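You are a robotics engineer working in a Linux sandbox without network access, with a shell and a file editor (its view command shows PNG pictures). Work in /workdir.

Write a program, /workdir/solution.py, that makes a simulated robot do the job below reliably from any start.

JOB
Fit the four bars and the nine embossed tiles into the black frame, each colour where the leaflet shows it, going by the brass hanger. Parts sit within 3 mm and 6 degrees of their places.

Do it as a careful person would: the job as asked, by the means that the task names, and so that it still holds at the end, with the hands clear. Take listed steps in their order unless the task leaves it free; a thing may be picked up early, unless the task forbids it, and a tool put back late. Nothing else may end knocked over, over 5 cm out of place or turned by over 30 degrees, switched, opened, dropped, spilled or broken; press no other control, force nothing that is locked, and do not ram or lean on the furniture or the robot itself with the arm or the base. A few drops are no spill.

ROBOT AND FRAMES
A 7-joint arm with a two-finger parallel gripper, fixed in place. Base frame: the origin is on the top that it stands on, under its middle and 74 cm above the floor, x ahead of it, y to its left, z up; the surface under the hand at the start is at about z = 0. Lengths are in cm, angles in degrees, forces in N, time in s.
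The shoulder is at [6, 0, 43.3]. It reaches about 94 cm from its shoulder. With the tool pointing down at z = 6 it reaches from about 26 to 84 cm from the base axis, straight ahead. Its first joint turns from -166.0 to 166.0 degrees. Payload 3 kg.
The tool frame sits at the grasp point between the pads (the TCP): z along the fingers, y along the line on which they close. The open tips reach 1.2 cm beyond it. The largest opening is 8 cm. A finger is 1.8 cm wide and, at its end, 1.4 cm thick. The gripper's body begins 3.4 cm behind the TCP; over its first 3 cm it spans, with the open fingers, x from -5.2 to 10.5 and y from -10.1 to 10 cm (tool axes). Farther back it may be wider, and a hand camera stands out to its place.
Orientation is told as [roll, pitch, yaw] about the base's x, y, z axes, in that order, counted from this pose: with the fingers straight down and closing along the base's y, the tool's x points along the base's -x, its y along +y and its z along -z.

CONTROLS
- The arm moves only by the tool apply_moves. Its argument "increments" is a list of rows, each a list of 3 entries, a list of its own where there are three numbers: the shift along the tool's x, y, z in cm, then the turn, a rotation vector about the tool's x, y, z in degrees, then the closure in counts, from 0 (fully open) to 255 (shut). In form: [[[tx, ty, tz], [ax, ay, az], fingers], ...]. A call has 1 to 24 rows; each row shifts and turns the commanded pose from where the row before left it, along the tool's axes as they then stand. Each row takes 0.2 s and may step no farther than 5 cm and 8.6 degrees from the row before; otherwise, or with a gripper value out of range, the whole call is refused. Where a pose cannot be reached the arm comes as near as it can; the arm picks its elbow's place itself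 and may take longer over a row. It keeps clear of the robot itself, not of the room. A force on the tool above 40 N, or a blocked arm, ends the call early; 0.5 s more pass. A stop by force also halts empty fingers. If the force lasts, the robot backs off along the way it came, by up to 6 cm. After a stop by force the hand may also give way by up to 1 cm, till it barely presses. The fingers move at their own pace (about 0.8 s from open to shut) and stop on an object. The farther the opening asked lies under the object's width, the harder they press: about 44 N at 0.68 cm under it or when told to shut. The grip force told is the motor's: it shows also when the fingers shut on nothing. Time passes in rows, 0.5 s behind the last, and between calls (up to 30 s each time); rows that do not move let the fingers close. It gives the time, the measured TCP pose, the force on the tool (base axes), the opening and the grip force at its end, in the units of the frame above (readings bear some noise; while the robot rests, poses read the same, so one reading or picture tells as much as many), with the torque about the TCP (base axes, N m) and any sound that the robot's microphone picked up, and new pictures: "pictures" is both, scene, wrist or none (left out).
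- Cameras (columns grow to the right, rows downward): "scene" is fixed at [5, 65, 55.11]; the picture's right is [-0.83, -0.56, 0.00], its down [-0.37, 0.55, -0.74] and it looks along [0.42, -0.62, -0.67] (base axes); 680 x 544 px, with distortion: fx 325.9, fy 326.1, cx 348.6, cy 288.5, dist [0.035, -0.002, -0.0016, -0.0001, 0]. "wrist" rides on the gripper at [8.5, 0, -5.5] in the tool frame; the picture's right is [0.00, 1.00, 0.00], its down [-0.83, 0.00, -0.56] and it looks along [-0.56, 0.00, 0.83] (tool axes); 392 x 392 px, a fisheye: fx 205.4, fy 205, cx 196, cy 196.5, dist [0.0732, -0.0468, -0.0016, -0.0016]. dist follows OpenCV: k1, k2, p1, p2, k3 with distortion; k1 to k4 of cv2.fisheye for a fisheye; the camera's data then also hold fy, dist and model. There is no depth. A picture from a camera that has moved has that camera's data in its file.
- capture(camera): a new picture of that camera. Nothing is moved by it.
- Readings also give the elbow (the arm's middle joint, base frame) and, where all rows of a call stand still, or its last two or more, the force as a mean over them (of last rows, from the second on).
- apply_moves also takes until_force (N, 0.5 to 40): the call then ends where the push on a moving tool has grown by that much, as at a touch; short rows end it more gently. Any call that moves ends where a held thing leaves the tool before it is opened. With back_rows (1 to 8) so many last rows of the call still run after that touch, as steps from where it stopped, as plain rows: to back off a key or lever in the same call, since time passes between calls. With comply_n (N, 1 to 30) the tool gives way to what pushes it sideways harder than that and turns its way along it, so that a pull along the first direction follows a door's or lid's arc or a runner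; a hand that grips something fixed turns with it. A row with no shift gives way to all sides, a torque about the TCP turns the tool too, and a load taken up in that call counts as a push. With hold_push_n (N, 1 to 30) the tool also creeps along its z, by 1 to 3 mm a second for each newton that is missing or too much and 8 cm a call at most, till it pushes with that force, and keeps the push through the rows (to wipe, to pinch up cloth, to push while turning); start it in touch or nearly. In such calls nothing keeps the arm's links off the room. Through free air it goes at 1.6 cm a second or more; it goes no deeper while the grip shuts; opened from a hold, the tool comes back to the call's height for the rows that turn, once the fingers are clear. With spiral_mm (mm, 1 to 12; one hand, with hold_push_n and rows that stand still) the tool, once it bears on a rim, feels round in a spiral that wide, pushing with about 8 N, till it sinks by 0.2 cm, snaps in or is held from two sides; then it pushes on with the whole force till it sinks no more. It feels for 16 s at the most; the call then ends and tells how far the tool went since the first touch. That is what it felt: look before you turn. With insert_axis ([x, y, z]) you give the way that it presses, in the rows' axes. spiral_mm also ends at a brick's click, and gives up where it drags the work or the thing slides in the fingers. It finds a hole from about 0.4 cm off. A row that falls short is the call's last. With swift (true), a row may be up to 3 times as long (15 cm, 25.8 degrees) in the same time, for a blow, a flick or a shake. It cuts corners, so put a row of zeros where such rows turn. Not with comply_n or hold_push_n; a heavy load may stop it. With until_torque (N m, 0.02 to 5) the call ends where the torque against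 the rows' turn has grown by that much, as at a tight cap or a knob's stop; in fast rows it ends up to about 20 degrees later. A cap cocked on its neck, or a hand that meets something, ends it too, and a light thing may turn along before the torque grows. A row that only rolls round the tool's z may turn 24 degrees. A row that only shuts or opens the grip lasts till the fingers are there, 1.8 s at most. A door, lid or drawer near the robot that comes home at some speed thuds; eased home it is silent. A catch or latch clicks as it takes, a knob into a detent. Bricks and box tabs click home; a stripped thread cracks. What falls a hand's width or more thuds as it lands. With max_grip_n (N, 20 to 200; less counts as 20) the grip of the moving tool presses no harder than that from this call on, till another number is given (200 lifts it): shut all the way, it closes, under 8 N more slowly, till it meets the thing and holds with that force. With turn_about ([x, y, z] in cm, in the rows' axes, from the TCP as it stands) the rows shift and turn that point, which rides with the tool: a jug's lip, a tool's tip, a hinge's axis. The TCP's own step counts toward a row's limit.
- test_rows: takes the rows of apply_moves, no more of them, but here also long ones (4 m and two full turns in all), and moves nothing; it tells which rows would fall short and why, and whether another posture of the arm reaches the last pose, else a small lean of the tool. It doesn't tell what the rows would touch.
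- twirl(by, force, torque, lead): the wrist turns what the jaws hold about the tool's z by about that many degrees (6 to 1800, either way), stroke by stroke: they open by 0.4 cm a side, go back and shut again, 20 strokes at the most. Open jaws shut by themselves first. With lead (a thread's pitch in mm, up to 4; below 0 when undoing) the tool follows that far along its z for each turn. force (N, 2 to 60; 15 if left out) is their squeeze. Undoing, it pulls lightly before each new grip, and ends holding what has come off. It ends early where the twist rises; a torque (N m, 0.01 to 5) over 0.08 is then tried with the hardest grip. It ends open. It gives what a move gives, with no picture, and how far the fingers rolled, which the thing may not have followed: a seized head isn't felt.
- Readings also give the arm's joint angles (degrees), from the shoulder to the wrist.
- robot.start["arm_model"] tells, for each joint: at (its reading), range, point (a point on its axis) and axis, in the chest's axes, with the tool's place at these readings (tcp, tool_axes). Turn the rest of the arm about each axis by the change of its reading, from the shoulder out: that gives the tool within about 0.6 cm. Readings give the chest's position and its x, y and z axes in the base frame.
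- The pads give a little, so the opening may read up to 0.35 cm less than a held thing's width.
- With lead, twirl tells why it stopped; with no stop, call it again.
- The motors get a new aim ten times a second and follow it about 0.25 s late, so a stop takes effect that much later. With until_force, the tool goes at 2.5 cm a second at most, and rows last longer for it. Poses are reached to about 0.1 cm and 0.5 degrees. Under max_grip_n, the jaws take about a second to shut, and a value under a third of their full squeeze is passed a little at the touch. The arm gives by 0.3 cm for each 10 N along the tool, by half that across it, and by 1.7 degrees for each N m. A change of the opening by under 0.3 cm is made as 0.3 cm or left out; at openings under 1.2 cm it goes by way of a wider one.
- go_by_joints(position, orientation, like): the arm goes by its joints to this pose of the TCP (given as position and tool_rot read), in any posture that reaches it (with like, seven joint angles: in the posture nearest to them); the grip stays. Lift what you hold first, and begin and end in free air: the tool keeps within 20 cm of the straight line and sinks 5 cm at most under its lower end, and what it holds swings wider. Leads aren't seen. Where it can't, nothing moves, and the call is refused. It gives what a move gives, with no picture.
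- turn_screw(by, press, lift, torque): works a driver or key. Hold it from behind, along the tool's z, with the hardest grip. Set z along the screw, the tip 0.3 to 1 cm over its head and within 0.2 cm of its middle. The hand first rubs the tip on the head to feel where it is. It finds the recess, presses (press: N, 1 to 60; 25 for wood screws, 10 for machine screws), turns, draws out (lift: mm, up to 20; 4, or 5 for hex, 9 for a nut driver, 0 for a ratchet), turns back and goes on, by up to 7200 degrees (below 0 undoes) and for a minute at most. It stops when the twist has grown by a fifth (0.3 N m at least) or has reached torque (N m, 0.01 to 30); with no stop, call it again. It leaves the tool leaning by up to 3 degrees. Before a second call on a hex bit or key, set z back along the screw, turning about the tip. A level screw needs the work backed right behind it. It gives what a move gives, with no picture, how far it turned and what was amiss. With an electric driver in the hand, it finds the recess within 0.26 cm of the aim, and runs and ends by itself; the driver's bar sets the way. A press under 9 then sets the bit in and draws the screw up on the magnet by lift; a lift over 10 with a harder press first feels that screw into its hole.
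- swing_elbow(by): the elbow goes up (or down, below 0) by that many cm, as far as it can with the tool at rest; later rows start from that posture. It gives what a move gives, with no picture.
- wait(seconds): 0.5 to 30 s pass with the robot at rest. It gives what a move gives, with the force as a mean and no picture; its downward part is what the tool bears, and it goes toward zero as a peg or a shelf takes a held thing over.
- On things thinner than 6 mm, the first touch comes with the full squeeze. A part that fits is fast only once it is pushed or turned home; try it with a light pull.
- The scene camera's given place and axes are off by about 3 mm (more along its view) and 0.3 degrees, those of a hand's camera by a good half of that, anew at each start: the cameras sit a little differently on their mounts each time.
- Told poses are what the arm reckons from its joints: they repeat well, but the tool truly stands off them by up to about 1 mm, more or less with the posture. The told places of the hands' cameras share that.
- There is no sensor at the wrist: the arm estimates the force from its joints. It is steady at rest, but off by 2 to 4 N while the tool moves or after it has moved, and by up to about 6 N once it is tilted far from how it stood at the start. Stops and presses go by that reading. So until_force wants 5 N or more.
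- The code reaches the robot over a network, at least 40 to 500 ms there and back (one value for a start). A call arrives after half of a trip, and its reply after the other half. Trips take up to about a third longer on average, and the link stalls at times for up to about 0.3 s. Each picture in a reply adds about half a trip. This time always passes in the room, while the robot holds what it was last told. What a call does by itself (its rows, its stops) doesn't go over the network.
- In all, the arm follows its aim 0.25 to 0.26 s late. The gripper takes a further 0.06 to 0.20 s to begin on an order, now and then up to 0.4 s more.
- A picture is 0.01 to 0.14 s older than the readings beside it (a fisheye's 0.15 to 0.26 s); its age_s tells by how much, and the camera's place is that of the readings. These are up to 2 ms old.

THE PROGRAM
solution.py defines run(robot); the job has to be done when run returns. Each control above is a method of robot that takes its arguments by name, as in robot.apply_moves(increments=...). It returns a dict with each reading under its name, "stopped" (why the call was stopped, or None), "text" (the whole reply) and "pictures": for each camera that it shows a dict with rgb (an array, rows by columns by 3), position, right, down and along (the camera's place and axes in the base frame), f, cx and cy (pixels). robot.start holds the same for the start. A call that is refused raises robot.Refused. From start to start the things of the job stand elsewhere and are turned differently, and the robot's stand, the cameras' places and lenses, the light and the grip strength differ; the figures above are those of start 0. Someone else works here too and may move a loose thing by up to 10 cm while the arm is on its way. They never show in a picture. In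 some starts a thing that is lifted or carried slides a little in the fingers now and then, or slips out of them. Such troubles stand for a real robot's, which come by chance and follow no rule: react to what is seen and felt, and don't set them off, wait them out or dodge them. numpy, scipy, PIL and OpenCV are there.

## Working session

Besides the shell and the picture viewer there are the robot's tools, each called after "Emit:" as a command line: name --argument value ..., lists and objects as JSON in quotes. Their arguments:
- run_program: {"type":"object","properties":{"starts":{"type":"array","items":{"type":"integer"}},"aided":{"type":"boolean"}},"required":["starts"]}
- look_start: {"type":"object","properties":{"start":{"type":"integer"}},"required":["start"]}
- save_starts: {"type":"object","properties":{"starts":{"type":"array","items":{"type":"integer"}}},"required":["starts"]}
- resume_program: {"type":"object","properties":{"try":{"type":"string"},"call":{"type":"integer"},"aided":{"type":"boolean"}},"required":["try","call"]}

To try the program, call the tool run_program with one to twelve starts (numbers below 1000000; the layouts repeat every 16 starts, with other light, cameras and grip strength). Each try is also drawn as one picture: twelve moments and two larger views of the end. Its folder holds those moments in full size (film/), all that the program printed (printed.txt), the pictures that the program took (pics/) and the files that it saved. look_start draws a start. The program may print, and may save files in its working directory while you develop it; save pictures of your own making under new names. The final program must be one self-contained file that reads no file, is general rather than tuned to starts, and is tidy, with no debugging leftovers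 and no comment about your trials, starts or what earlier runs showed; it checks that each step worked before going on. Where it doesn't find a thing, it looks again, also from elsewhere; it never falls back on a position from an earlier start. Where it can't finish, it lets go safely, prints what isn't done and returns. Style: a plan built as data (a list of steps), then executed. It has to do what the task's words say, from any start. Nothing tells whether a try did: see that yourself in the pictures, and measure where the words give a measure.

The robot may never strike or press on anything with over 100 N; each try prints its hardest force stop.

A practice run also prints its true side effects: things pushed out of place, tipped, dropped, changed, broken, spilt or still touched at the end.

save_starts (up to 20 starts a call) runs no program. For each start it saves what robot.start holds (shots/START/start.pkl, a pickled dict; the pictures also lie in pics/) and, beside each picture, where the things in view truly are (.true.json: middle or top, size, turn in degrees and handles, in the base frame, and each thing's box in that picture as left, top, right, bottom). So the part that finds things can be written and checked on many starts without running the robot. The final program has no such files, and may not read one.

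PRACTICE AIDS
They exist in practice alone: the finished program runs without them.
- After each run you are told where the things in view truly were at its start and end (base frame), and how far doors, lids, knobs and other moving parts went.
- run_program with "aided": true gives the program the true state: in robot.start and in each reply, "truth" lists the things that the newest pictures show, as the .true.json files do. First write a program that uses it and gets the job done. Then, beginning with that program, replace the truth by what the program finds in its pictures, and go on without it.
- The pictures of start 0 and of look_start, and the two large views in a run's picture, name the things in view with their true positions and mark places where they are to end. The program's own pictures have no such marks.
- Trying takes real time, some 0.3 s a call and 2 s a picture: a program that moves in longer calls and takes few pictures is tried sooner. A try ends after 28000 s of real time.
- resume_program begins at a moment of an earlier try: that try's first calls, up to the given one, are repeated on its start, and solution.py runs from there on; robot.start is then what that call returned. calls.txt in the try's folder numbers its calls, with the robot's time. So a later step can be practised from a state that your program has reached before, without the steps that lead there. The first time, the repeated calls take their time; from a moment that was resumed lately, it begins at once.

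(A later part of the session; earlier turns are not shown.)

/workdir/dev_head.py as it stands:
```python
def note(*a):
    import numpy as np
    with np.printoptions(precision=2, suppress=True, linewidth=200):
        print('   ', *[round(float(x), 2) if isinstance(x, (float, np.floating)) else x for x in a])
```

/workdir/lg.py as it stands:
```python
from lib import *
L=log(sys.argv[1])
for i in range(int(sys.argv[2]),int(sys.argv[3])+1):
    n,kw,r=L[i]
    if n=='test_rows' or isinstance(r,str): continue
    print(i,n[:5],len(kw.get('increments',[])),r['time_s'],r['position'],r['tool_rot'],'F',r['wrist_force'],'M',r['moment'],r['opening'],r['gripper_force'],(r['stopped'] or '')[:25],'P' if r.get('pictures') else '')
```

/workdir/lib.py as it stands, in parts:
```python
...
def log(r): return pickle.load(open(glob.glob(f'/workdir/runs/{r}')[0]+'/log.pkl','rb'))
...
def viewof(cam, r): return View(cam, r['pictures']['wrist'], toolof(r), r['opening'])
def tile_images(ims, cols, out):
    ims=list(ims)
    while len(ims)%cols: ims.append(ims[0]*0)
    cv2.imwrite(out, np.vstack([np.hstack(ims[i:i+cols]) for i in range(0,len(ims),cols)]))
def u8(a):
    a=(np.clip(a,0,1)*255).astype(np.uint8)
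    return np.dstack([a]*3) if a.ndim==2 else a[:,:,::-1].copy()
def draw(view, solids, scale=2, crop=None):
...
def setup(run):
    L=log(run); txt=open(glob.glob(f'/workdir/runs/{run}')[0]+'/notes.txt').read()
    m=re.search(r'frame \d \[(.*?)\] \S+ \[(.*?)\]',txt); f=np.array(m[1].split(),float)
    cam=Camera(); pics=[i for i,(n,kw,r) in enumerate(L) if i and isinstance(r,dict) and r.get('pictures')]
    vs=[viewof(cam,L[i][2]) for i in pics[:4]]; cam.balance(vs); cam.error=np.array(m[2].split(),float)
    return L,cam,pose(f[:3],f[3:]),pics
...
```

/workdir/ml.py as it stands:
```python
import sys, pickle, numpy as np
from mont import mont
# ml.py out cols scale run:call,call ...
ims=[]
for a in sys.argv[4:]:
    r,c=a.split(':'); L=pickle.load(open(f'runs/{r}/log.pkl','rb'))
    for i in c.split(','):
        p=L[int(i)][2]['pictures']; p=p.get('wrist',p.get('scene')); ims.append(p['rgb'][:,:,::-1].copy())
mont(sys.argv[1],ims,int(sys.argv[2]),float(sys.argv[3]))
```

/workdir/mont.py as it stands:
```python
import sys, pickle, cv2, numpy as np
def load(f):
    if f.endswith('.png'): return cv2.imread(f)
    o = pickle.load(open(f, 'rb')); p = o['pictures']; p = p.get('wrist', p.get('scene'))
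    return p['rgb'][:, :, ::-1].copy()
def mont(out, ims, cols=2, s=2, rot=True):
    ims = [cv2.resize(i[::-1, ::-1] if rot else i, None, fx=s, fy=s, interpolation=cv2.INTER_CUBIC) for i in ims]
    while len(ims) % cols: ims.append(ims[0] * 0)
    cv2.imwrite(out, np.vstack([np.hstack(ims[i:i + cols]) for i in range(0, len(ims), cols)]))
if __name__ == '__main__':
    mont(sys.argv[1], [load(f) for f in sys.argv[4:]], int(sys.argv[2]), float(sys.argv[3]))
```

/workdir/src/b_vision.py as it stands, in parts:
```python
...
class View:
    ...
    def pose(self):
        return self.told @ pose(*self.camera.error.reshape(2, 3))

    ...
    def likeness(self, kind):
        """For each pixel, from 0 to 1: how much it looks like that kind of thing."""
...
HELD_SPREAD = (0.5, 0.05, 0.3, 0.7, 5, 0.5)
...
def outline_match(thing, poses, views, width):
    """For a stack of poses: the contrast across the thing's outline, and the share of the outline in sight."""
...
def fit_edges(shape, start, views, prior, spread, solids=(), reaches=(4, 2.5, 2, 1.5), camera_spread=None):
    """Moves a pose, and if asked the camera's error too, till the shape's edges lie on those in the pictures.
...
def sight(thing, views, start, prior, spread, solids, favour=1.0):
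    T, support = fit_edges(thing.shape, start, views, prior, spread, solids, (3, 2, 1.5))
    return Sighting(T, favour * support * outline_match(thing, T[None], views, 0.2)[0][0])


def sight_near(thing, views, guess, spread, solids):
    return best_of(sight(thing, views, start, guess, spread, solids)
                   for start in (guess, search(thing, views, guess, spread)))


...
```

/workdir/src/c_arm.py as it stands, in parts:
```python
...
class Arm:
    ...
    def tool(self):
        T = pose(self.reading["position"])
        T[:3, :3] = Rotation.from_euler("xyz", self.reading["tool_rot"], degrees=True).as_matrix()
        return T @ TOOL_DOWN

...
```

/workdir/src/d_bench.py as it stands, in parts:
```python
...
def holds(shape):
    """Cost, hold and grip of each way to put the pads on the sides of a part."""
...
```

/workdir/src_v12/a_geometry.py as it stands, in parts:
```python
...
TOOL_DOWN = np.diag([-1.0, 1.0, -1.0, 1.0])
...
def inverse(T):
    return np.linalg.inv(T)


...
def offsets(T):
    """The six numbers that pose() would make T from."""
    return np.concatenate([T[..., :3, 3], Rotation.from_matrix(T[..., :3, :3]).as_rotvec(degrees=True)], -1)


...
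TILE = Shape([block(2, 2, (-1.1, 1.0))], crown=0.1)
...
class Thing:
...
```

Emit:
run_program --starts '[2,13,14,5]' --aided true

```text
start 2: the program ran to its end; ended at 591 s after 390 calls; force stops 0; side effects: none; picture: runs/013_start2/film.png
truly, at the start (base frame, cm): tile frame middle [33.4, 30.8, 0.9], turned -82.0 degrees; dark bar middle [13.0, 60.2, 1.1], turned -133.0 degrees; dark bar middle [31.4, 59.8, 1.4], turned -90.0 degrees; pale bar middle [25.6, 64.3, 1.4], turned 81.0 degrees; pale bar middle [35.9, 53.4, 1.4], turned 75.0 degrees; purple embossed tile middle [27.4, 3.1, 1.9], turned -53.0 degrees; orange embossed tile middle [42.0, -5.8, 1.7], turned 3.0 degrees; teal embossed tile middle [21.1, 6.2, 1.9], turned -98.0 degrees; green embossed tile middle [20.1, -1.4, 1.9], turned -98.0 degrees; silver embossed tile middle [41.6, 13.9, 1.9], turned -63.0 degrees; pink embossed tile middle [22.1, 13.7, 1.9], turned -98.0 degrees; red embossed tile middle [39.8, 2.0, 1.9], turned -127.0 degrees; blue embossed tile middle [30.2, 14.6, 1.9], turned 131.0 degrees; yellow embossed tile middle [26.4, -5.0, 1.9], turned 89.0 degrees; tile panel leaflet middle [56.3, 40.1, 13.3], turned -89.0 degrees; inked tile board middle [29.5, 4.0, 0.4], turned -98.0 degrees
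truly, at the end (base frame, cm): tile frame middle [33.6, 30.0, 0.9], turned -82.0 degrees; dark bar middle [30.3, 29.6, 1.2], turned -82.0 degrees; dark bar middle [35.6, 30.3, 1.2], turned -82.0 degrees; pale bar middle [33.3, 27.2, 1.2], turned 8.0 degrees; pale bar middle [32.6, 32.6, 1.2], turned 8.0 degrees; purple embossed tile middle [26.9, 34.5, 1.7], turned 7.0 degrees; orange embossed tile middle [27.7, 29.2, 1.7], turned 98.0 degrees; teal embossed tile middle [28.3, 23.8, 1.7], turned -82.0 degrees; green embossed tile middle [32.2, 35.2, 1.7], turned -83.0 degrees; silver embossed tile middle [32.9, 29.9, 1.7], turned 7.0 degrees; pink embossed tile middle [33.6, 24.5, 1.7], turned -82.0 degrees; red embossed tile middle [37.5, 36.1, 1.7], turned -82.0 degrees; blue embossed tile middle [38.4, 30.6, 1.7], turned -172.0 degrees; yellow embossed tile middle [39.0, 25.3, 1.7], turned 99.0 degrees; tile panel leaflet middle [56.3, 40.1, 13.3], turned -89.0 degrees; inked tile board middle [29.5, 4.0, 0.4], turned -98.0 degrees
  18     unfolded 0 [ 39.   7.  -1. 155.   0.  18.  37.]
 132       press red tile 0.04
 236       press pink tile 0.83
 237 Trouble at 'fit the pink tile': the pink tile does not sit in its place
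 320     unfolded 0 [  48.   15.   -1.  142.    1.   23. -133.]
 368 Trouble at 'fit the orange tile': the frame is not where it was
 376     unfolded 0 [ 41.   3. -11. 162.   2.  15.  48.]
 387       press pink tile -0.01
 390     unfolded 0 [ 37.   7.   1. 155.  -1.  18.  31.]
 390 All four bars and nine tiles sit in the frame.

start 13: the program ran to its end; ended at 602 s after 408 calls; force stops 0; side effects: none; picture: runs/013_start13/film.png
truly, at the start (base frame, cm): tile frame middle [29.7, 14.1, 0.9], turned -2.0 degrees; dark bar middle [20.5, 37.3, 1.4], turned 79.0 degrees; dark bar middle [33.6, 35.7, 1.4], turned 91.0 degrees; pale bar middle [25.9, 46.2, 1.4], turned -91.0 degrees; pale bar middle [41.0, 40.7, 1.4], turned 107.0 degrees; purple embossed tile middle [29.0, -13.3, 1.9], turned -84.0 degrees; orange embossed tile middle [42.1, -20.3, 1.9], turned 61.0 degrees; teal embossed tile middle [21.4, -14.1, 1.9], turned -84.0 degrees; green embossed tile middle [22.2, -21.7, 1.9], turned -84.0 degrees; silver embossed tile middle [35.8, -2.2, 1.9], turned 29.0 degrees; pink embossed tile middle [22.6, -8.2, 1.9], turned 94.0 degrees; red embossed tile middle [37.4, -9.6, 1.9], turned -117.0 degrees; blue embossed tile middle [28.1, -5.7, 1.9], turned -84.0 degrees; yellow embossed tile middle [33.4, -23.1, 1.9], turned 52.0 degrees; frame bar board middle [29.9, 42.7, 0.4], turned -86.0 degrees; tile panel leaflet middle [58.2, 13.0, 13.3], turned -91.0 degrees
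truly, at the end (base frame, cm): tile frame middle [30.3, 13.6, 0.9], turned -2.0 degrees; dark bar middle [30.2, 10.3, 1.2], turned -2.0 degrees; dark bar middle [30.3, 15.7, 1.2], turned -2.0 degrees; pale bar middle [33.0, 13.0, 1.2], turned -92.0 degrees; pale bar middle [27.6, 13.1, 1.2], turned 88.0 degrees; purple embossed tile middle [24.8, 7.7, 1.7], turned -92.0 degrees; orange embossed tile middle [30.2, 7.5, 1.7], turned 89.0 degrees; teal embossed tile middle [35.6, 7.4, 1.7], turned -1.0 degrees; green embossed tile middle [24.8, 13.1, 1.7], turned -2.0 degrees; silver embossed tile middle [30.3, 12.9, 1.7], turned 88.0 degrees; pink embossed tile middle [35.6, 12.8, 1.7], turned 178.0 degrees; red embossed tile middle [25.0, 18.6, 1.7], turned -2.0 degrees; blue embossed tile middle [30.3, 18.3, 1.7], turned -91.0 degrees; yellow embossed tile middle [35.7, 18.2, 1.7], turned 88.0 degrees; tile panel leaflet middle [58.2, 13.0, 13.3], turned -91.0 degrees; inked tile board middle [30.1, -14.2, 0.4], turned -84.0 degrees
 200 Trouble at 'fit the green tile': the frame is not where it was
 218     unfolded 0 [ 22.  -1.  -4. 167.  -1.  14.  -2.]
 243     staging pink tile
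 243     staging teal tile
 286     unfolded 0 [ 24.   2.   2. 164.   0.  15. -62.]
 339     unfolded 0 [ 16.  -1.   1. 167.   1.  14.  19.]
 401       press red tile 0.03
 405       press silver tile 0.04
 408     unfolded 0 [ 23.   0.  -1. 166.   0.  15. -66.]
 408 All four bars and nine tiles sit in the frame.

start 14: the program ran to its end; ended at 780 s after 433 calls; force stops 0; side effects: none; picture: runs/013_start14/film.png
truly, at the start (base frame, cm): tile frame middle [27.6, 26.6, 0.9], turned -84.0 degrees; dark bar middle [14.0, 46.4, 1.4], turned -68.0 degrees; dark bar middle [25.8, 55.6, 1.4], turned -78.0 degrees; pale bar middle [20.9, 54.6, 1.4], turned -78.0 degrees; pale bar middle [32.6, 62.2, 1.4], turned -35.0 degrees; purple embossed tile middle [24.9, -0.3, 1.9], turned -89.0 degrees; orange embossed tile middle [37.4, -16.4, 1.5], turned 38.0 degrees; teal embossed tile middle [17.3, -0.4, 1.9], turned -89.0 degrees; green embossed tile middle [17.5, -8.0, 1.9], turned -89.0 degrees; silver embossed tile middle [34.4, 10.2, 1.9], turned -35.0 degrees; pink embossed tile middle [17.1, 7.2, 1.9], turned -89.0 degrees; red embossed tile middle [35.2, -5.5, 1.9], turned -71.0 degrees; blue embossed tile middle [26.7, 10.3, 1.9], turned -57.0 degrees; yellow embossed tile middle [25.8, -14.7, 1.8], turned 163.0 degrees; tile panel leaflet middle [51.0, 25.2, 13.3], turned -89.0 degrees; inked tile board middle [25.9, -1.2, 0.4], turned -89.0 degrees
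truly, at the end (base frame, cm): tile frame middle [27.4, 26.5, 0.9], turned -82.0 degrees; dark bar middle [29.4, 26.8, 1.2], turned -82.0 degrees; dark bar middle [24.1, 26.1, 1.2], turned -82.0 degrees; pale bar middle [26.4, 29.1, 1.2], turned -171.0 degrees; pale bar middle [27.1, 23.8, 1.2], turned 8.0 degrees; purple embossed tile middle [20.6, 30.9, 1.7], turned -81.0 degrees; orange embossed tile middle [21.4, 25.7, 1.7], turned -171.0 degrees; teal embossed tile middle [22.2, 20.2, 1.7], turned -82.0 degrees; green embossed tile middle [26.0, 31.7, 1.7], turned -82.0 degrees; silver embossed tile middle [26.7, 26.4, 1.7], turned 8.0 degrees; pink embossed tile middle [27.5, 21.0, 1.7], turned -81.0 degrees; red embossed tile middle [31.3, 32.5, 1.7], turned 8.0 degrees; blue embossed tile middle [32.0, 27.2, 1.7], turned -171.0 degrees; yellow embossed tile middle [32.8, 21.9, 1.7], turned -82.0 degrees; tile panel leaflet middle [51.0, 25.2, 13.3], turned -89.0 degrees; inked tile board middle [25.9, -1.2, 0.4], turned -89.0 degrees
lded 0 [ 55.  24.  -0. 127.   0.  30.  34.]
 311       press purple tile 0.05
 313     unfolded 0 [ 44.  12.   0. 148.  -0.  21.  37.]
 314     unfolded 0 [ 66.  12. -20. 147.  11.  21.  28.]
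 315     unfolded 0 [ 22.  12.  20. 147. -12.  22.  45.]
 316     unfolded 0 [ 84.  15. -36. 147.  22.  23.  21.]
 316     staging teal tile
 317     unfolded 0 [ 44.  12.   0. 148.  -1.  21.  37.]
 318     unfolded 0 [ 66.  12. -20. 148.  12.  21.  28.]
 331 Trouble at 'fit the teal tile': stopped in row 3: the held thing left the tool; the commanded pose is now the measured one
 350 Trouble at 'fit the teal tile': stopped in row 7: the force on the tool changed by as much as was asked; the commanded pose now lies on the row's
 395       press teal tile 0.24
 430       press silver tile 0.06
 433     unfolded 0 [ 39.   8.   0. 153.  -0.  19.  31.]
 433 All four bars and nine tiles sit in the frame.

start 5: the program ran to its end; ended at 775 s after 428 calls; force stops 0; side effects: none; picture: runs/013_start5/film.png
truly, at the start (base frame, cm): tile frame middle [28.6, 35.6, 0.9], turned -97.0 degrees; dark bar middle [21.2, 56.3, 1.4], turned -82.0 degrees; dark bar middle [32.4, 61.9, 1.4], turned -85.0 degrees; pale bar middle [27.4, 61.5, 1.4], turned -85.0 degrees; pale bar middle [35.8, 51.5, 1.4], turned -176.0 degrees; purple embossed tile middle [28.0, 7.5, 1.9], turned -90.0 degrees; orange embossed tile middle [35.9, -7.4, 1.7], turned 81.0 degrees; teal embossed tile middle [20.4, 7.5, 1.9], turned -90.0 degrees; green embossed tile middle [20.4, -0.1, 1.9], turned -90.0 degrees; silver embossed tile middle [35.7, 19.4, 1.9], turned 91.0 degrees; pink embossed tile middle [20.4, 15.1, 1.9], turned -90.0 degrees; red embossed tile middle [40.1, 3.8, 1.9], turned -163.0 degrees; blue embossed tile middle [26.5, 20.2, 1.7], turned 116.0 degrees; yellow embossed tile middle [28.0, -0.1, 1.9], turned -90.0 degrees; frame bar board middle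 [30.8, 62.8, 0.4], turned -85.0 degrees
truly, at the end (base frame, cm): tile frame middle [28.7, 35.4, 0.9], turned -98.0 degrees; dark bar middle [30.7, 35.2, 1.2], turned -98.0 degrees; dark bar middle [25.4, 35.9, 1.2], turned -98.0 degrees; pale bar middle [28.4, 38.2, 1.2], turned -8.0 degrees; pale bar middle [27.7, 32.8, 1.2], turned -8.0 degrees; purple embossed tile middle [23.4, 41.5, 1.7], turned -8.0 degrees; orange embossed tile middle [22.7, 36.1, 1.7], turned 173.0 degrees; teal embossed tile middle [21.9, 30.8, 1.7], turned -98.0 degrees; green embossed tile middle [28.7, 40.8, 1.7], turned -98.0 degrees; silver embossed tile middle [28.0, 35.4, 1.7], turned 82.0 degrees; pink embossed tile middle [27.3, 30.1, 1.7], turned -98.0 degrees; red embossed tile middle [34.0, 40.0, 1.7], turned -98.0 degrees; blue embossed tile middle [33.3, 34.7, 1.7], turned 83.0 degrees; yellow embossed tile middle [32.7, 29.4, 1.7], turned -97.0 degrees; tile panel leaflet middle [57.9, 42.3, 13.3], turned -91.0 degrees; frame bar board middle [30.8, 62.8, 0.4], turned -85.0 degrees
  17     staging dark bar
  17     staging pale bar
  18     unfolded 0 [ 40.   9.   0. 152.  -0.  19.  42.]
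  40 Trouble at 'fit the first dark bar': the dark bar is not where it was
 100 Trouble at 'fit the first pale bar': stopped in row 8: the force on the tool changed by as much as was asked; the commanded pose now lies on the 
 111     unfolded 0 [ 20.  -1.  -3. 167.  -1.  14.  38.]
 137       press pale bar 0.0
 141       press pale bar -0.03
 143     unfolded 0 [  51.   19.   -0.  135.    0.   26. -122.]
 297     unfolded 0 [ 43.  11.   0. 149.  -0.  21.  51.]
 330 Trouble at 'fit the purple tile': the frame is not where it was
 374     unfolded 0 [  54.   21.   -1.  132.    1.   27. -120.]
 428     unfolded 0 [ 47.  16.   2. 140.  -1.  24. -99.]
 428 All four bars and nine tiles sit in the frame.
```

```bash
cd /workdir && n() { awk -v a=$2 -v b=$3 '$1>=a && $1<=b' runs/$1/notes.txt | grep -v -E '^ +[0-9]+     (red|orange|yellow|green|teal|blue|purple|pink|silver) tile \[.*\] \[' | cut -c1-170; }; echo S2; n 013_start2 212 262; n 013_start2 360 372; echo S13; n 013_start13 190 201; echo S5; n 013_start5 320 331;  export OMP_NUM_THREADS=1; python3 ml.py m.png 4 1.0 013_start2:368 013_start13:200 013_start5:330 013_start2:232 2>&1 | tail -1
```

```text
S2
 219       grip [  0.56  -0.02  -0.69   0.07 -15.51  -0.02] [0.49 0.51 0.43]
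 219       frame [ 0.03 -0.04  0.01 -0.03  0.03 -0.  ] 0.87
 227       ## 227 apply_moves stopped in row 4: the force on the tool changed by as much as was asked; the commanded pose now lies on the row's line, as far alo
 227       in (-1, -1) 0.1 0.63 [ 3.9 -2.   0.9]
 230       in (-1, -1) 0.1 0.02 [ 3.6 -1.1 -0.4]
 233       frame [ 0.03 -0.21 -0.02 -0.    0.01  0.14] 0.95
 233       seat pink tile [-0.18 -0.02  0.38  0.93  0.65  0.52] 0.67
 236       ## 236 apply_moves stopped in row 15: the force on the tool changed by as much as was asked; the commanded pose now lies on the row's line, as far al
 236       press pink tile 0.83
 237 Trouble at 'fit the pink tile': the pink tile does not sit in its place
 246     leaflet [46.84 40.02  0.49 -0.1  29.12  0.31] 0.96
 246     frame in survey [0.96 0.95 0.43 0.6 ]
 248     pink tile [0.  0.  1.6 0.  0.  0. ] 5.4 0.05 364.6
 249       seen [ 0.13 -0.14 -0.05  1.29 -0.53 -1.15] 20.68 0.55 [ 31.  27.   6. 141.  15.  31.  14.]
 257       grip [ 0.03 -0.01  0.03 -0.15 -0.07  0.06] [0.51 0.46 0.46]
 257       frame [ 0.03 -0.01  0.02 -0.03  0.02  0.01] 0.87
 365       in (-1, -1) 0.9 0.1 [ 0.1  0.1 -1.2]
 368       frame [-0.08 -0.09 -0.01  0.01 -0.03  0.27] 0.54
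 368 Trouble at 'fit the orange tile': the frame is not where it was
S13
 191       seen [ 0.07 -0.02  0.   -0.    0.   -0.73] 0.0 1.11 [-40.  20.  -4. 162.  54.  10. -15.]
 200       grip [ 0.12 -0.01  0.01  0.21  0.55 -0.26] [0.79 0.72 0.72]
 200       frame [-0.03 -0.21  0.    0.03  0.04  0.  ] 0.55
 200 Trouble at 'fit the green tile': the frame is not where it was
S5
 321     purple tile [ 0.21  0.    1.15  0.   10.    0.  ] 5.4 0.5 580.8
 322       seen [ 0.11  0.    0.    0.    0.   -0.36] 0.0 0.83 [  5.  21.   1. 170. -31.  -2.  37.]
 330       grip [ 0.09  0.07  0.06 -0.03 -0.55 -0.02] [0.43 0.38 0.48]
 330       frame [ 0.22 -0.01  0.02  0.01 -0.01 -0.01] 0.52
 330 Trouble at 'fit the purple tile': the frame is not where it was
TypeError: 'NoneType' object is not subscriptable
```

```bash
cd /workdir && export OMP_NUM_THREADS=1; python3 ml.py m.png 3 1.3 013_start2:368,219,233 013_start13:200 013_start5:330,40; n() { awk -v a=$2 -v b=$3 '$1>=a && $1<=b' runs/$1/notes.txt | cut -c1-170; }; n 013_start2 205 218;  n 013_start5 5 104
```

```text
 205       in (-1, -1) 0.5 0.04 [ 3.  -1.3 -0.4]
 208       frame [-0.17 -0.17  0.02  0.02 -0.    0.31] 0.92
 208       seat green tile [ 0.07 -0.12  0.03 -0.02  0.88  0.07] 0.61
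 210     pink tile [ 0.53  0.    1.3   0.   26.    0.  ] 5.4 0.5 310.0
 211       seen [-0.11 -0.12  0.    0.   -0.   -0.29] 0.0 1.03 [  2.  23.  23. 165.  16.  17.  15.]
   5     ends (np.float64(-26.0), np.float64(93.0))
   5     leaflet [48.13 42.19  0.36 -0.01 30.14 -0.85] 0.96
   5     frame in survey [0.96 0.33 0.26]
  13     hanger [ 0.01 -0.01  0.04  0.19]
  13     frame 4 [27.92 35.79 -0.    0.04  0.07 82.54] 0.97 [ 0.08  0.01 -0.17 -0.18  0.22  0.09]
  13     red tile [40.05  3.83  1.9  -0.    0.   16.33] [1.11]
  13     orange tile [35.77 -7.41  1.85 12.93  2.85 -8.95] [0.43]
  13     yellow tile [27.86 -0.    1.9  -0.    0.   -0.05] [0.24]
  13     green tile [20.34 -0.03  1.9  -0.    0.    0.01] [0.72]
  13     teal tile [20.44  7.6   1.9  -0.    0.    0.93] [0.69]
  13     blue tile [ 26.42  20.31   1.66 -14.38   5.72  24.62] [0.47]
  13     purple tile [27.92  7.57  1.9  -0.   -0.    0.3 ] [1.04]
  13     pink tile [20.45 15.25  1.9  -0.    0.   -0.37] [0.76]
  13     dark bar [32.31 61.95  1.4  -0.    0.   94.38] [0.31 0.08 0.07]
  13     pale bar [35.92 51.58  1.41 -0.    0.    3.76] [0.29 0.23 0.09]
  13     dark bar [36.22 50.81  0.6   0.   -0.    4.42] [0.08 0.17]
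  13     pale bar [27.46 61.65  1.28 -6.02 -6.3  94.27] [0.23]
  13     silver tile [35.59 19.4   1.9  -0.    0.   89.97] [0.3]
  17     hanger [ 0.28 -0.   -0.    0.  ]
  17     cells [1.   1.   1.   1.   0.98 1.   1.   1.   1.  ] 0.47 0.07
  17     staging dark bar
  17     staging pale bar
  18     unfolded 0 [ 40.   9.   0. 152.  -0.  19.  42.]
  20     pale bar [ 0.    0.13  0.99 -8.    0.    0.  ] 2.6 0.05 71.0
  21       seen [-0.14 -0.06 -0.24 -3.65 -1.2   0.15] 3.85 0.74 [ 60.  46.   1. 105.  -8.  36.  64.]
  23     pale bar [  0.21   0.27   1.19 -14.96   9.94  -1.31] 2.6 0.05 75.1
  24       seen [-0.02  0.05  0.23  3.65  1.2  -0.08] 0.0 0.73 [59. 54.  2. 87. -5. 59. 62.]
  32     set down [38.  64.   3.6  0.  -0.  90. ]
  33       ## 33 apply_moves stopped in row 9: the force on the tool changed by as much as was asked; the commanded pose now lies on the row's line, as far alo
  38     dark bar [0.  0.  0.9 0.  0.  0. ] 2.6 0.05 97.4
  40       seen [-1.06 -0.09  0.8  -0.    0.    1.68] 0.0 0.08 [ 57.  44.   2. 113.  -4.  23.  58.]
  40 Trouble at 'fit the first dark bar': the dark bar is not where it was
  49     leaflet [48.24 42.42  0.56  0.11 29.64 -0.87] 0.96
  49     frame in survey [0.94 0.94 0.33 0.31]
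  49     red tile [40.07  3.83  1.9  -0.    0.   16.22] [1.12]
  49     orange tile [35.82 -7.44  1.64 15.04  3.65 -8.77] [0.5]
  49     yellow tile [27.91  0.04  1.9  -0.   -0.   -0.19] [0.28]
  49     green tile [20.39  0.02  1.9  -0.    0.    0.82] [0.73]
  49     teal tile [20.46  7.6   1.9  -0.    0.   -0.28] [0.72]
  49     blue tile [ 26.41  20.33   1.69 -14.1    4.26  24.68] [0.51]
  49     purple tile [27.91  7.61  1.9  -0.   -0.    0.32] [0.95]
  49     pink tile [20.44 15.23  1.9  -0.    0.    0.62] [0.76]
  49     dark bar [32.31 61.96  1.4  -0.    0.   94.46] [0.35 0.18]
  49     pale bar [27.49 61.97  1.03 -6.84 -7.47 94.24] [0.24 0.13]
  49     dark bar [21.11 56.39  1.4   0.    0.   97.56] [0.18]
  49     pale bar [38.18 64.69  1.11 -5.95 -6.28 89.45] [0.13]
  49     silver tile [35.67 19.47  1.9   0.    0.   92.35] [0.36]
  51     dark bar [0.  0.  0.9 0.  0.  0. ] 2.6 0.05 117.0
  53       seen [ 0.   -0.02  0.   -0.   -0.   -0.09] 0.0 0.57 [ 66.  42.   8. 115. -13.  23. -14.]
  61       grip [ 0.01  0.03 -0.11 -0.13  0.26 -0.13] [0.49 0.44 0.44]
  61       frame [-0.    0.02  0.04  0.06  0.05  0.04] 0.86
  69       in (1, -1) 0.1 0.04 [ 0.4 -0.9  0.4]
  72       frame [ 0.2   0.08 -0.02 -0.03 -0.05 -0.03] 0.91
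  72       seat dark bar [-0.07 -0.01  0.1   0.21  0.76 -0.02] 0.83
  74     dark bar [0.  0.  0.9 0.  0.  0. ] 2.6 0.05 182.5
  75       seen [ 0.03 -0.03 -0.   -0.   -0.   -0.12] 0.0 0.52 [ 60.  53.   7.  93. -10.  35. -21.]
  83       grip [ 0.01  0.02 -0.01 -0.02  0.23 -0.06] [0.55 0.49 0.5 ]
  83       frame [-0.01  0.02 -0.04 -0.   -0.03  0.01] 0.89
  91       in (1, -1) 0.1 0.08 [ 1.4 -0.4 -0.5]
  94       frame [ 0.12  0.09  0.02 -0.01 -0.01 -0.23] 0.93
  94       seat dark bar [-0.03 -0.05  0.13 -0.14  0.61  0.11] 0.91
  96     pale bar [0.  0.  0.9 0.  0.  0. ] 2.6 0.05 215.4
  97       seen [-0.37  0.02  0.25  0.02 -0.81 -0.06] 9.04 0.77 [ 76.  50.  -4. 101. -13.  26.  -9.]
 100       ## 100 apply_moves stopped in row 8: the force on the tool changed by as much as was asked; the commanded pose now lies on the row's line, as far alo
 100 Trouble at 'fit the first pale bar': stopped in row 8: the force on the tool changed by as much as was asked; the commanded pose now lies on the row's line, as far a
```

View /workdir/m.png

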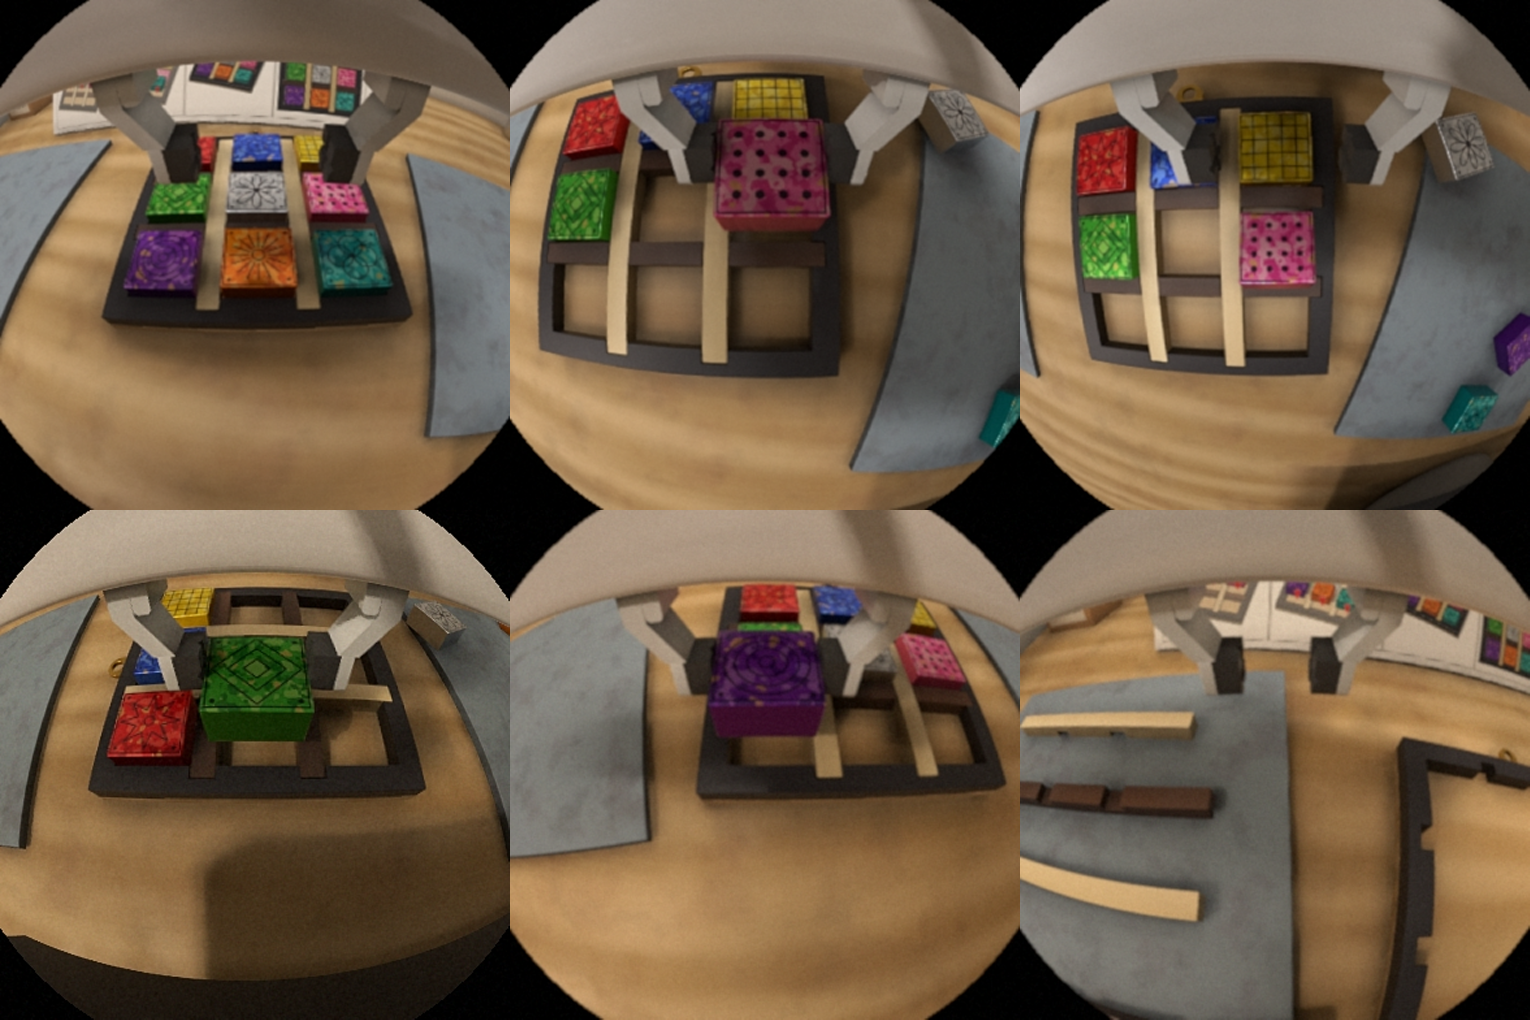

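```bash
cd /workdir && export OMP_NUM_THREADS=1; n() { awk -v a=$2 -v b=$3 '$1>=a && $1<=b' runs/$1/notes.txt | grep -v -E '^ +[0-9]+     (red|orange|yellow|green|blue|purple|pink|silver) tile \[.*\] \[' | cut -c1-150; }; n 013_start14 318 396; python3 lg.py 013_start14 322 333 | cut -c1-170; python3 lg.py 013_start5 97 101| cut -c1-170; python3 - <<'E'
from lib import *
for run,rng in (('013_start14',range(320,400)),('013_start2',(211,219,233,249))):
  L=log(run); last=None
  for i in rng:
    if isinstance(L[i][2],dict) and L[i][2].get('pictures'):
        for t in L[i][2]['truth']:
            if t['name'].startswith('teal' if '14' in run else 'pink'): print(i,t['centre'],t['yaw'],t['tilt'],L[i][2]['position'],L[i][2]['tool_rot'])
E
```

```text
 318     unfolded 0 [ 66.  12. -20. 148.  12.  21.  28.]
 320     teal tile [ -1.42   0.     1.32   0.   -31.     0.  ] 5.4 0.05 579.1
 323       seen [ 0.16 -0.02  0.   -0.    0.   -0.4 ] 0.0 1.15 [ -66.   34.   41.  166.  -64.   39. -138.]
 331       ## 331 apply_moves stopped in row 3: the held thing left the tool; the commanded pose is now the measured one
 331 Trouble at 'fit the teal tile': stopped in row 3: the held thing left the tool; the commanded pose is now the measured one
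 343     leaflet [41.45 25.03  0.61 -0.14 29.74  1.02] 0.98
 343     frame in survey [0.93 0.93 0.58 0.31]
 343     teal tile [24.94  0.16  1.9  -0.    0.    3.53] [0.9]
 345     teal tile [ 0.39  0.    1.24  0.   19.    0.  ] 5.4 0.5 624.6
 347       seen [-0.02 -0.02  0.    0.   -0.    0.93] 0.0 0.83 [  7.  19.  -3. 170.   6.  10.  -5.]
 350       ## 350 apply_moves stopped in row 7: the force on the tool changed by as much as was asked; the commanded pose now lies on the row's line, 
 350 Trouble at 'fit the teal tile': stopped in row 7: the force on the tool changed by as much as was asked; the commanded pose now lies on the row's
 359     leaflet [41.46 25.01  0.61 -0.16 29.72  1.02] 0.97
 359     frame in survey [0.93 0.93 0.52 0.5 ]
 359     teal tile [24.18  5.59  1.9  -0.   -0.    4.  ] [0.81]
 361     teal tile [ 0.39  0.    1.24  0.   19.    0.  ] 5.4 0.5 658.4
 363       seen [-0.02 -0.07 -0.    0.    0.    0.08] 0.0 0.97 [ 14.  19.   4. 170.  20.  10.  -6.]
 371       grip [-0.04 -0.   -0.   -0.03  0.56 -0.09] [0.51 0.45 0.46]
 371       frame [0.03 0.03 0.01 0.03 0.03 0.19] 0.69
 379       in (-1, -1) 0.4 0.02 [ 2.5  1.  -2.2]
 382       frame [-0.07 -0.2   0.02 -0.    0.    0.35] 0.86
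 382       seat teal tile [-0.21 -0.06 -0.   -1.71  5.03 -1.26] 0.76
 383       ## 383 test_rows would fall short: row 2 (row 2: the arm would meet the robot's body; short by 1.5 cm and 0.0 degrees; no clear posture rea
 384       ## 384 test_rows would fall short: row 3 (row 3: the arm would meet the robot's body; short by 1.5 cm and 0.0 degrees; no clear posture rea
 385       ## 385 test_rows would fall short: row 3 (row 3: the arm would meet the robot's body; short by 1.5 cm and 0.0 degrees; no clear posture rea
 386       ## 386 test_rows would fall short: row 4 (row 4: the arm would meet the robot's body; short by 1.5 cm and 0.0 degrees; no clear posture rea
 387       ## 387 test_rows would fall short: row 5 (row 5: the arm would meet the robot's body; short by 1.5 cm and 0.0 degrees; no clear posture rea
 388       ## 388 test_rows would fall short: row 3 (row 3: the arm would meet the robot's body; short by 3.0 cm and 0.0 degrees; no clear posture rea
 389       ## 389 test_rows would fall short: row 4 (row 4: the arm would meet the robot's body; short by 3.0 cm and 0.0 degrees; no clear posture rea
 390       ## 390 test_rows would fall short: row 4 (row 4: the arm would meet the robot's body; short by 3.0 cm and 0.0 degrees; no clear posture rea
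 391       ## 391 test_rows would fall short: row 5 (row 5: the arm would meet the robot's body; short by 3.0 cm and 0.0 degrees; no clear posture rea
 392       ## 392 test_rows would fall short: row 6 (row 6: the arm would meet the robot's body; short by 3.0 cm and 0.0 degrees; no clear posture rea
 395       ## 395 apply_moves stopped in row 18: the force on the tool changed by as much as was asked; the commanded pose now lies on the row's line,
 395       press teal tile 0.24
322 apply 14 589.7 [32.93, -0.27, 8.47] [0.1, -31.0, -178.2] F [1.7, -1.2, -1.4] M [0.02, 0.32, -0.12] 5.36 0.1  
323 apply 6 591.7 [21.9, -0.22, 8.45] [0.2, -31.0, -178.5] F [0.2, 1.0, -2.1] M [-0.15, 0.09, 0.08] 5.36 0.1  P
325 apply 1 593.6 [20.38, -0.37, 6.31] [0.2, -31.0, -179.0] F [1.6, 0.8, -0.8] M [-0.06, 0.26, 0.15] 5.36 0.0  
326 apply 8 596.0 [18.59, -0.36, 3.27] [0.2, -31.0, -178.9] F [-0.3, -0.7, -1.8] M [0.07, 0.04, 0.06] 5.36 0.0  
327 apply 1 597.9 [18.59, -0.37, 3.27] [0.3, -31.0, -179.0] F [-0.4, -0.6, -1.8] M [0.06, 0.04, 0.06] 3.92 40.7  
328 apply 2 599.2 [18.59, -0.37, 3.27] [0.3, -31.0, -179.0] F [-0.4, -0.6, -1.9] M [0.07, 0.03, 0.06] 3.92 41.0  
329 apply 3 600.6 [20.51, -0.27, 6.49] [0.3, -31.0, -179.0] F [-0.3, 0.7, -2.7] M [-0.11, 0.05, -0.03] 3.92 40.6  
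331 apply 3 602.4 [33.37, 0.54, 6.49] [0.1, -31.5, 179.8] F [2.2, -0.4, 0.3] M [-0.04, 0.11, -0.08] 1.06 0.1 stopped in row 3: the hel 
332 apply 3 603.8 [33.37, 0.54, 6.49] [0.1, -31.4, 179.8] F [2.0, -0.6, -0.4] M [0.0, 0.16, -0.06] 0.0 32.0  
333 apply 1 604.8 [34.12, 0.54, 7.8] [0.2, -31.4, 179.8] F [2.2, 0.2, 0.6] M [-0.19, 0.04, -0.1] 0.0 31.8  
97 apply 9 219.7 [26.36, 61.87, 7.91] [-9.2, -0.1, 94.3] F [-0.3, -1.9, 0.2] M [-0.01, 0.02, 0.04] 2.6 0.0  P
99 apply 1 221.7 [26.76, 61.45, 5.61] [-9.1, -0.9, 94.3] F [-0.8, -1.1, 0.2] M [-0.04, 0.06, 0.03] 2.6 0.0  
100 apply 8 224.3 [27.26, 61.61, 2.45] [-9.1, -0.9, 94.3] F [0.7, -2.3, 0.8] M [0.01, 0.05, 0.16] 2.6 0.0 stopped in row 8: the for 
101 apply 3 225.8 [26.32, 61.31, 7.92] [-9.2, -0.9, 94.4] F [0.9, -0.9, 0.7] M [-0.14, 0.19, -0.1] 2.6 0.0  
323 [17.3, -0.4, 1.9] -89.0 0 [21.9, -0.22, 8.45] [0.2, -31.0, -178.5]
337 [24.9, 0.1, 1.9] -85.0 0 [34.96, -1.94, 24.96] [-0.2, 11.9, -20.0]
339 [24.9, 0.1, 1.9] -85.0 0 [34.93, 18.03, 25.01] [-0.1, 11.9, -19.9]
341 [24.9, 0.1, 1.9] -85.0 0 [31.95, 40.02, 24.97] [-0.1, 11.9, -19.9]
343 [24.9, 0.1, 1.9] -85.0 0 [28.03, 60.05, 24.98] [-0.1, 11.9, -19.9]
347 [24.9, 0.1, 1.9] -85.0 0 [27.35, 0.38, 8.81] [-0.3, 19.2, 3.3]
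353 [24.0, 5.5, 1.9] -85.0 0 [34.94, -8.05, 25.02] [0.3, 12.0, 0.1]
355 [24.0, 5.5, 1.9] -85.0 0 [34.93, 11.9, 24.99] [0.4, 12.0, 0.2]
357 [24.0, 5.5, 1.9] -85.0 0 [31.84, 33.89, 25.13] [0.2, 11.9, 0.0]
359 [24.0, 5.5, 1.9] -85.0 0 [27.93, 54.05, 24.96] [-0.1, 11.9, 0.0]
363 [24.0, 5.5, 1.9] -85.0 0 [26.57, 5.73, 8.81] [0.0, 18.9, 3.9]
371 [22.3, 20.4, 5.1] -82.0 0 [22.86, 20.51, 6.3] [0.2, 18.9, 8.2]
382 [22.3, 20.2, 1.7] -82.0 0 [24.51, 20.51, 8.58] [0.1, 18.4, 8.4]
211 [22.1, 13.7, 1.9] -98.0 0 [25.43, 13.27, 8.52] [0.1, 26.2, -6.8]
219 [33.4, 25.6, 5.1] -82.0 0 [34.02, 25.68, 6.32] [0.2, 26.3, 7.4]
233 [33.1, 25.3, 2.3] -82.0 21 [37.53, 25.67, 7.87] [0.1, 41.6, 7.0]
249 [33.1, 25.3, 2.3] -83.0 21 [35.73, 25.7, 9.47] [1.1, 21.2, 9.5]
```

```bash
cd /workdir && export OMP_NUM_THREADS=1; cat >> dev_head.py <<'E'


RECORDS = []


def record(kind, **k):
    """Keeps the inputs of a vision step for offline replay."""
    def plain(v):
        if isinstance(v, View): return ('view', v.number, v.camera.white, v.camera.error)
        if isinstance(v, Thing): return ('thing', v.kind, plain(v.shape))
        if isinstance(v, Shape): return ('shape', next(n for n, s in globals().items() if s is v))
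        if isinstance(v, (list, tuple)): return [plain(x) for x in v]
        return v
    RECORDS.append((kind, {n: plain(v) for n, v in k.items()}))
E
cat > t19.py <<'E'
from lib import *
L,cam,F,pics=setup('013_start2'); v=viewof(cam,L[219][2]); p=Thing('pink',TILE)
h=[(h,g) for c,h,g in holds(TILE) if abs(offsets(h@TOOL_DOWN)[4]-26)<.1 and abs(offsets(h@TOOL_DOWN)[0]-.53)<.05][0]
guess=v.tool@h[1]; spread=np.array(HELD_SPREAD)
S=[sight(p,[v],guess,guess,spread*(0.3,1,0.3,1,0.3,1),[],1.1),sight_near(p,[v],guess,spread,[]),sight_near(p,[v],guess,spread*(2.5,1,2,1,3,1),[])]
ims=[]
for s in S:
    print(offsets(inverse(guess)@s.pose),s.grade,outline_match(p,s.pose[None],[v],.2),fit_edges(TILE,s.pose,[v],s.pose,spread*.01,[],(1.5,))[1]); ims.append(draw(v,[(TILE,s.pose)],3,(130,195,135,125)))
ims.append(cv2.resize(u8(v.likeness('pink')),None,fx=3,fy=3)[585:960,390:795][::-1,::-1])
tile_images(ims,4,'m.png')
E
python3 t19.py
```

```text
[ 0.02 -0.06  0.03 -0.09 -1.38  0.19] 0.48587690009445444 (array([0.55]), array([0.66])) 0.8
[  0.56  -0.02  -0.68   0.07 -15.49  -0.02] 0.5200100726768618 (array([0.63]), array([0.7])) 0.819672131147541
[ 0.02 -0.06  0.03 -0.02 -1.68  0.16] 0.4320561960355831 (array([0.55]), array([0.66])) 0.7866666666666666
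```

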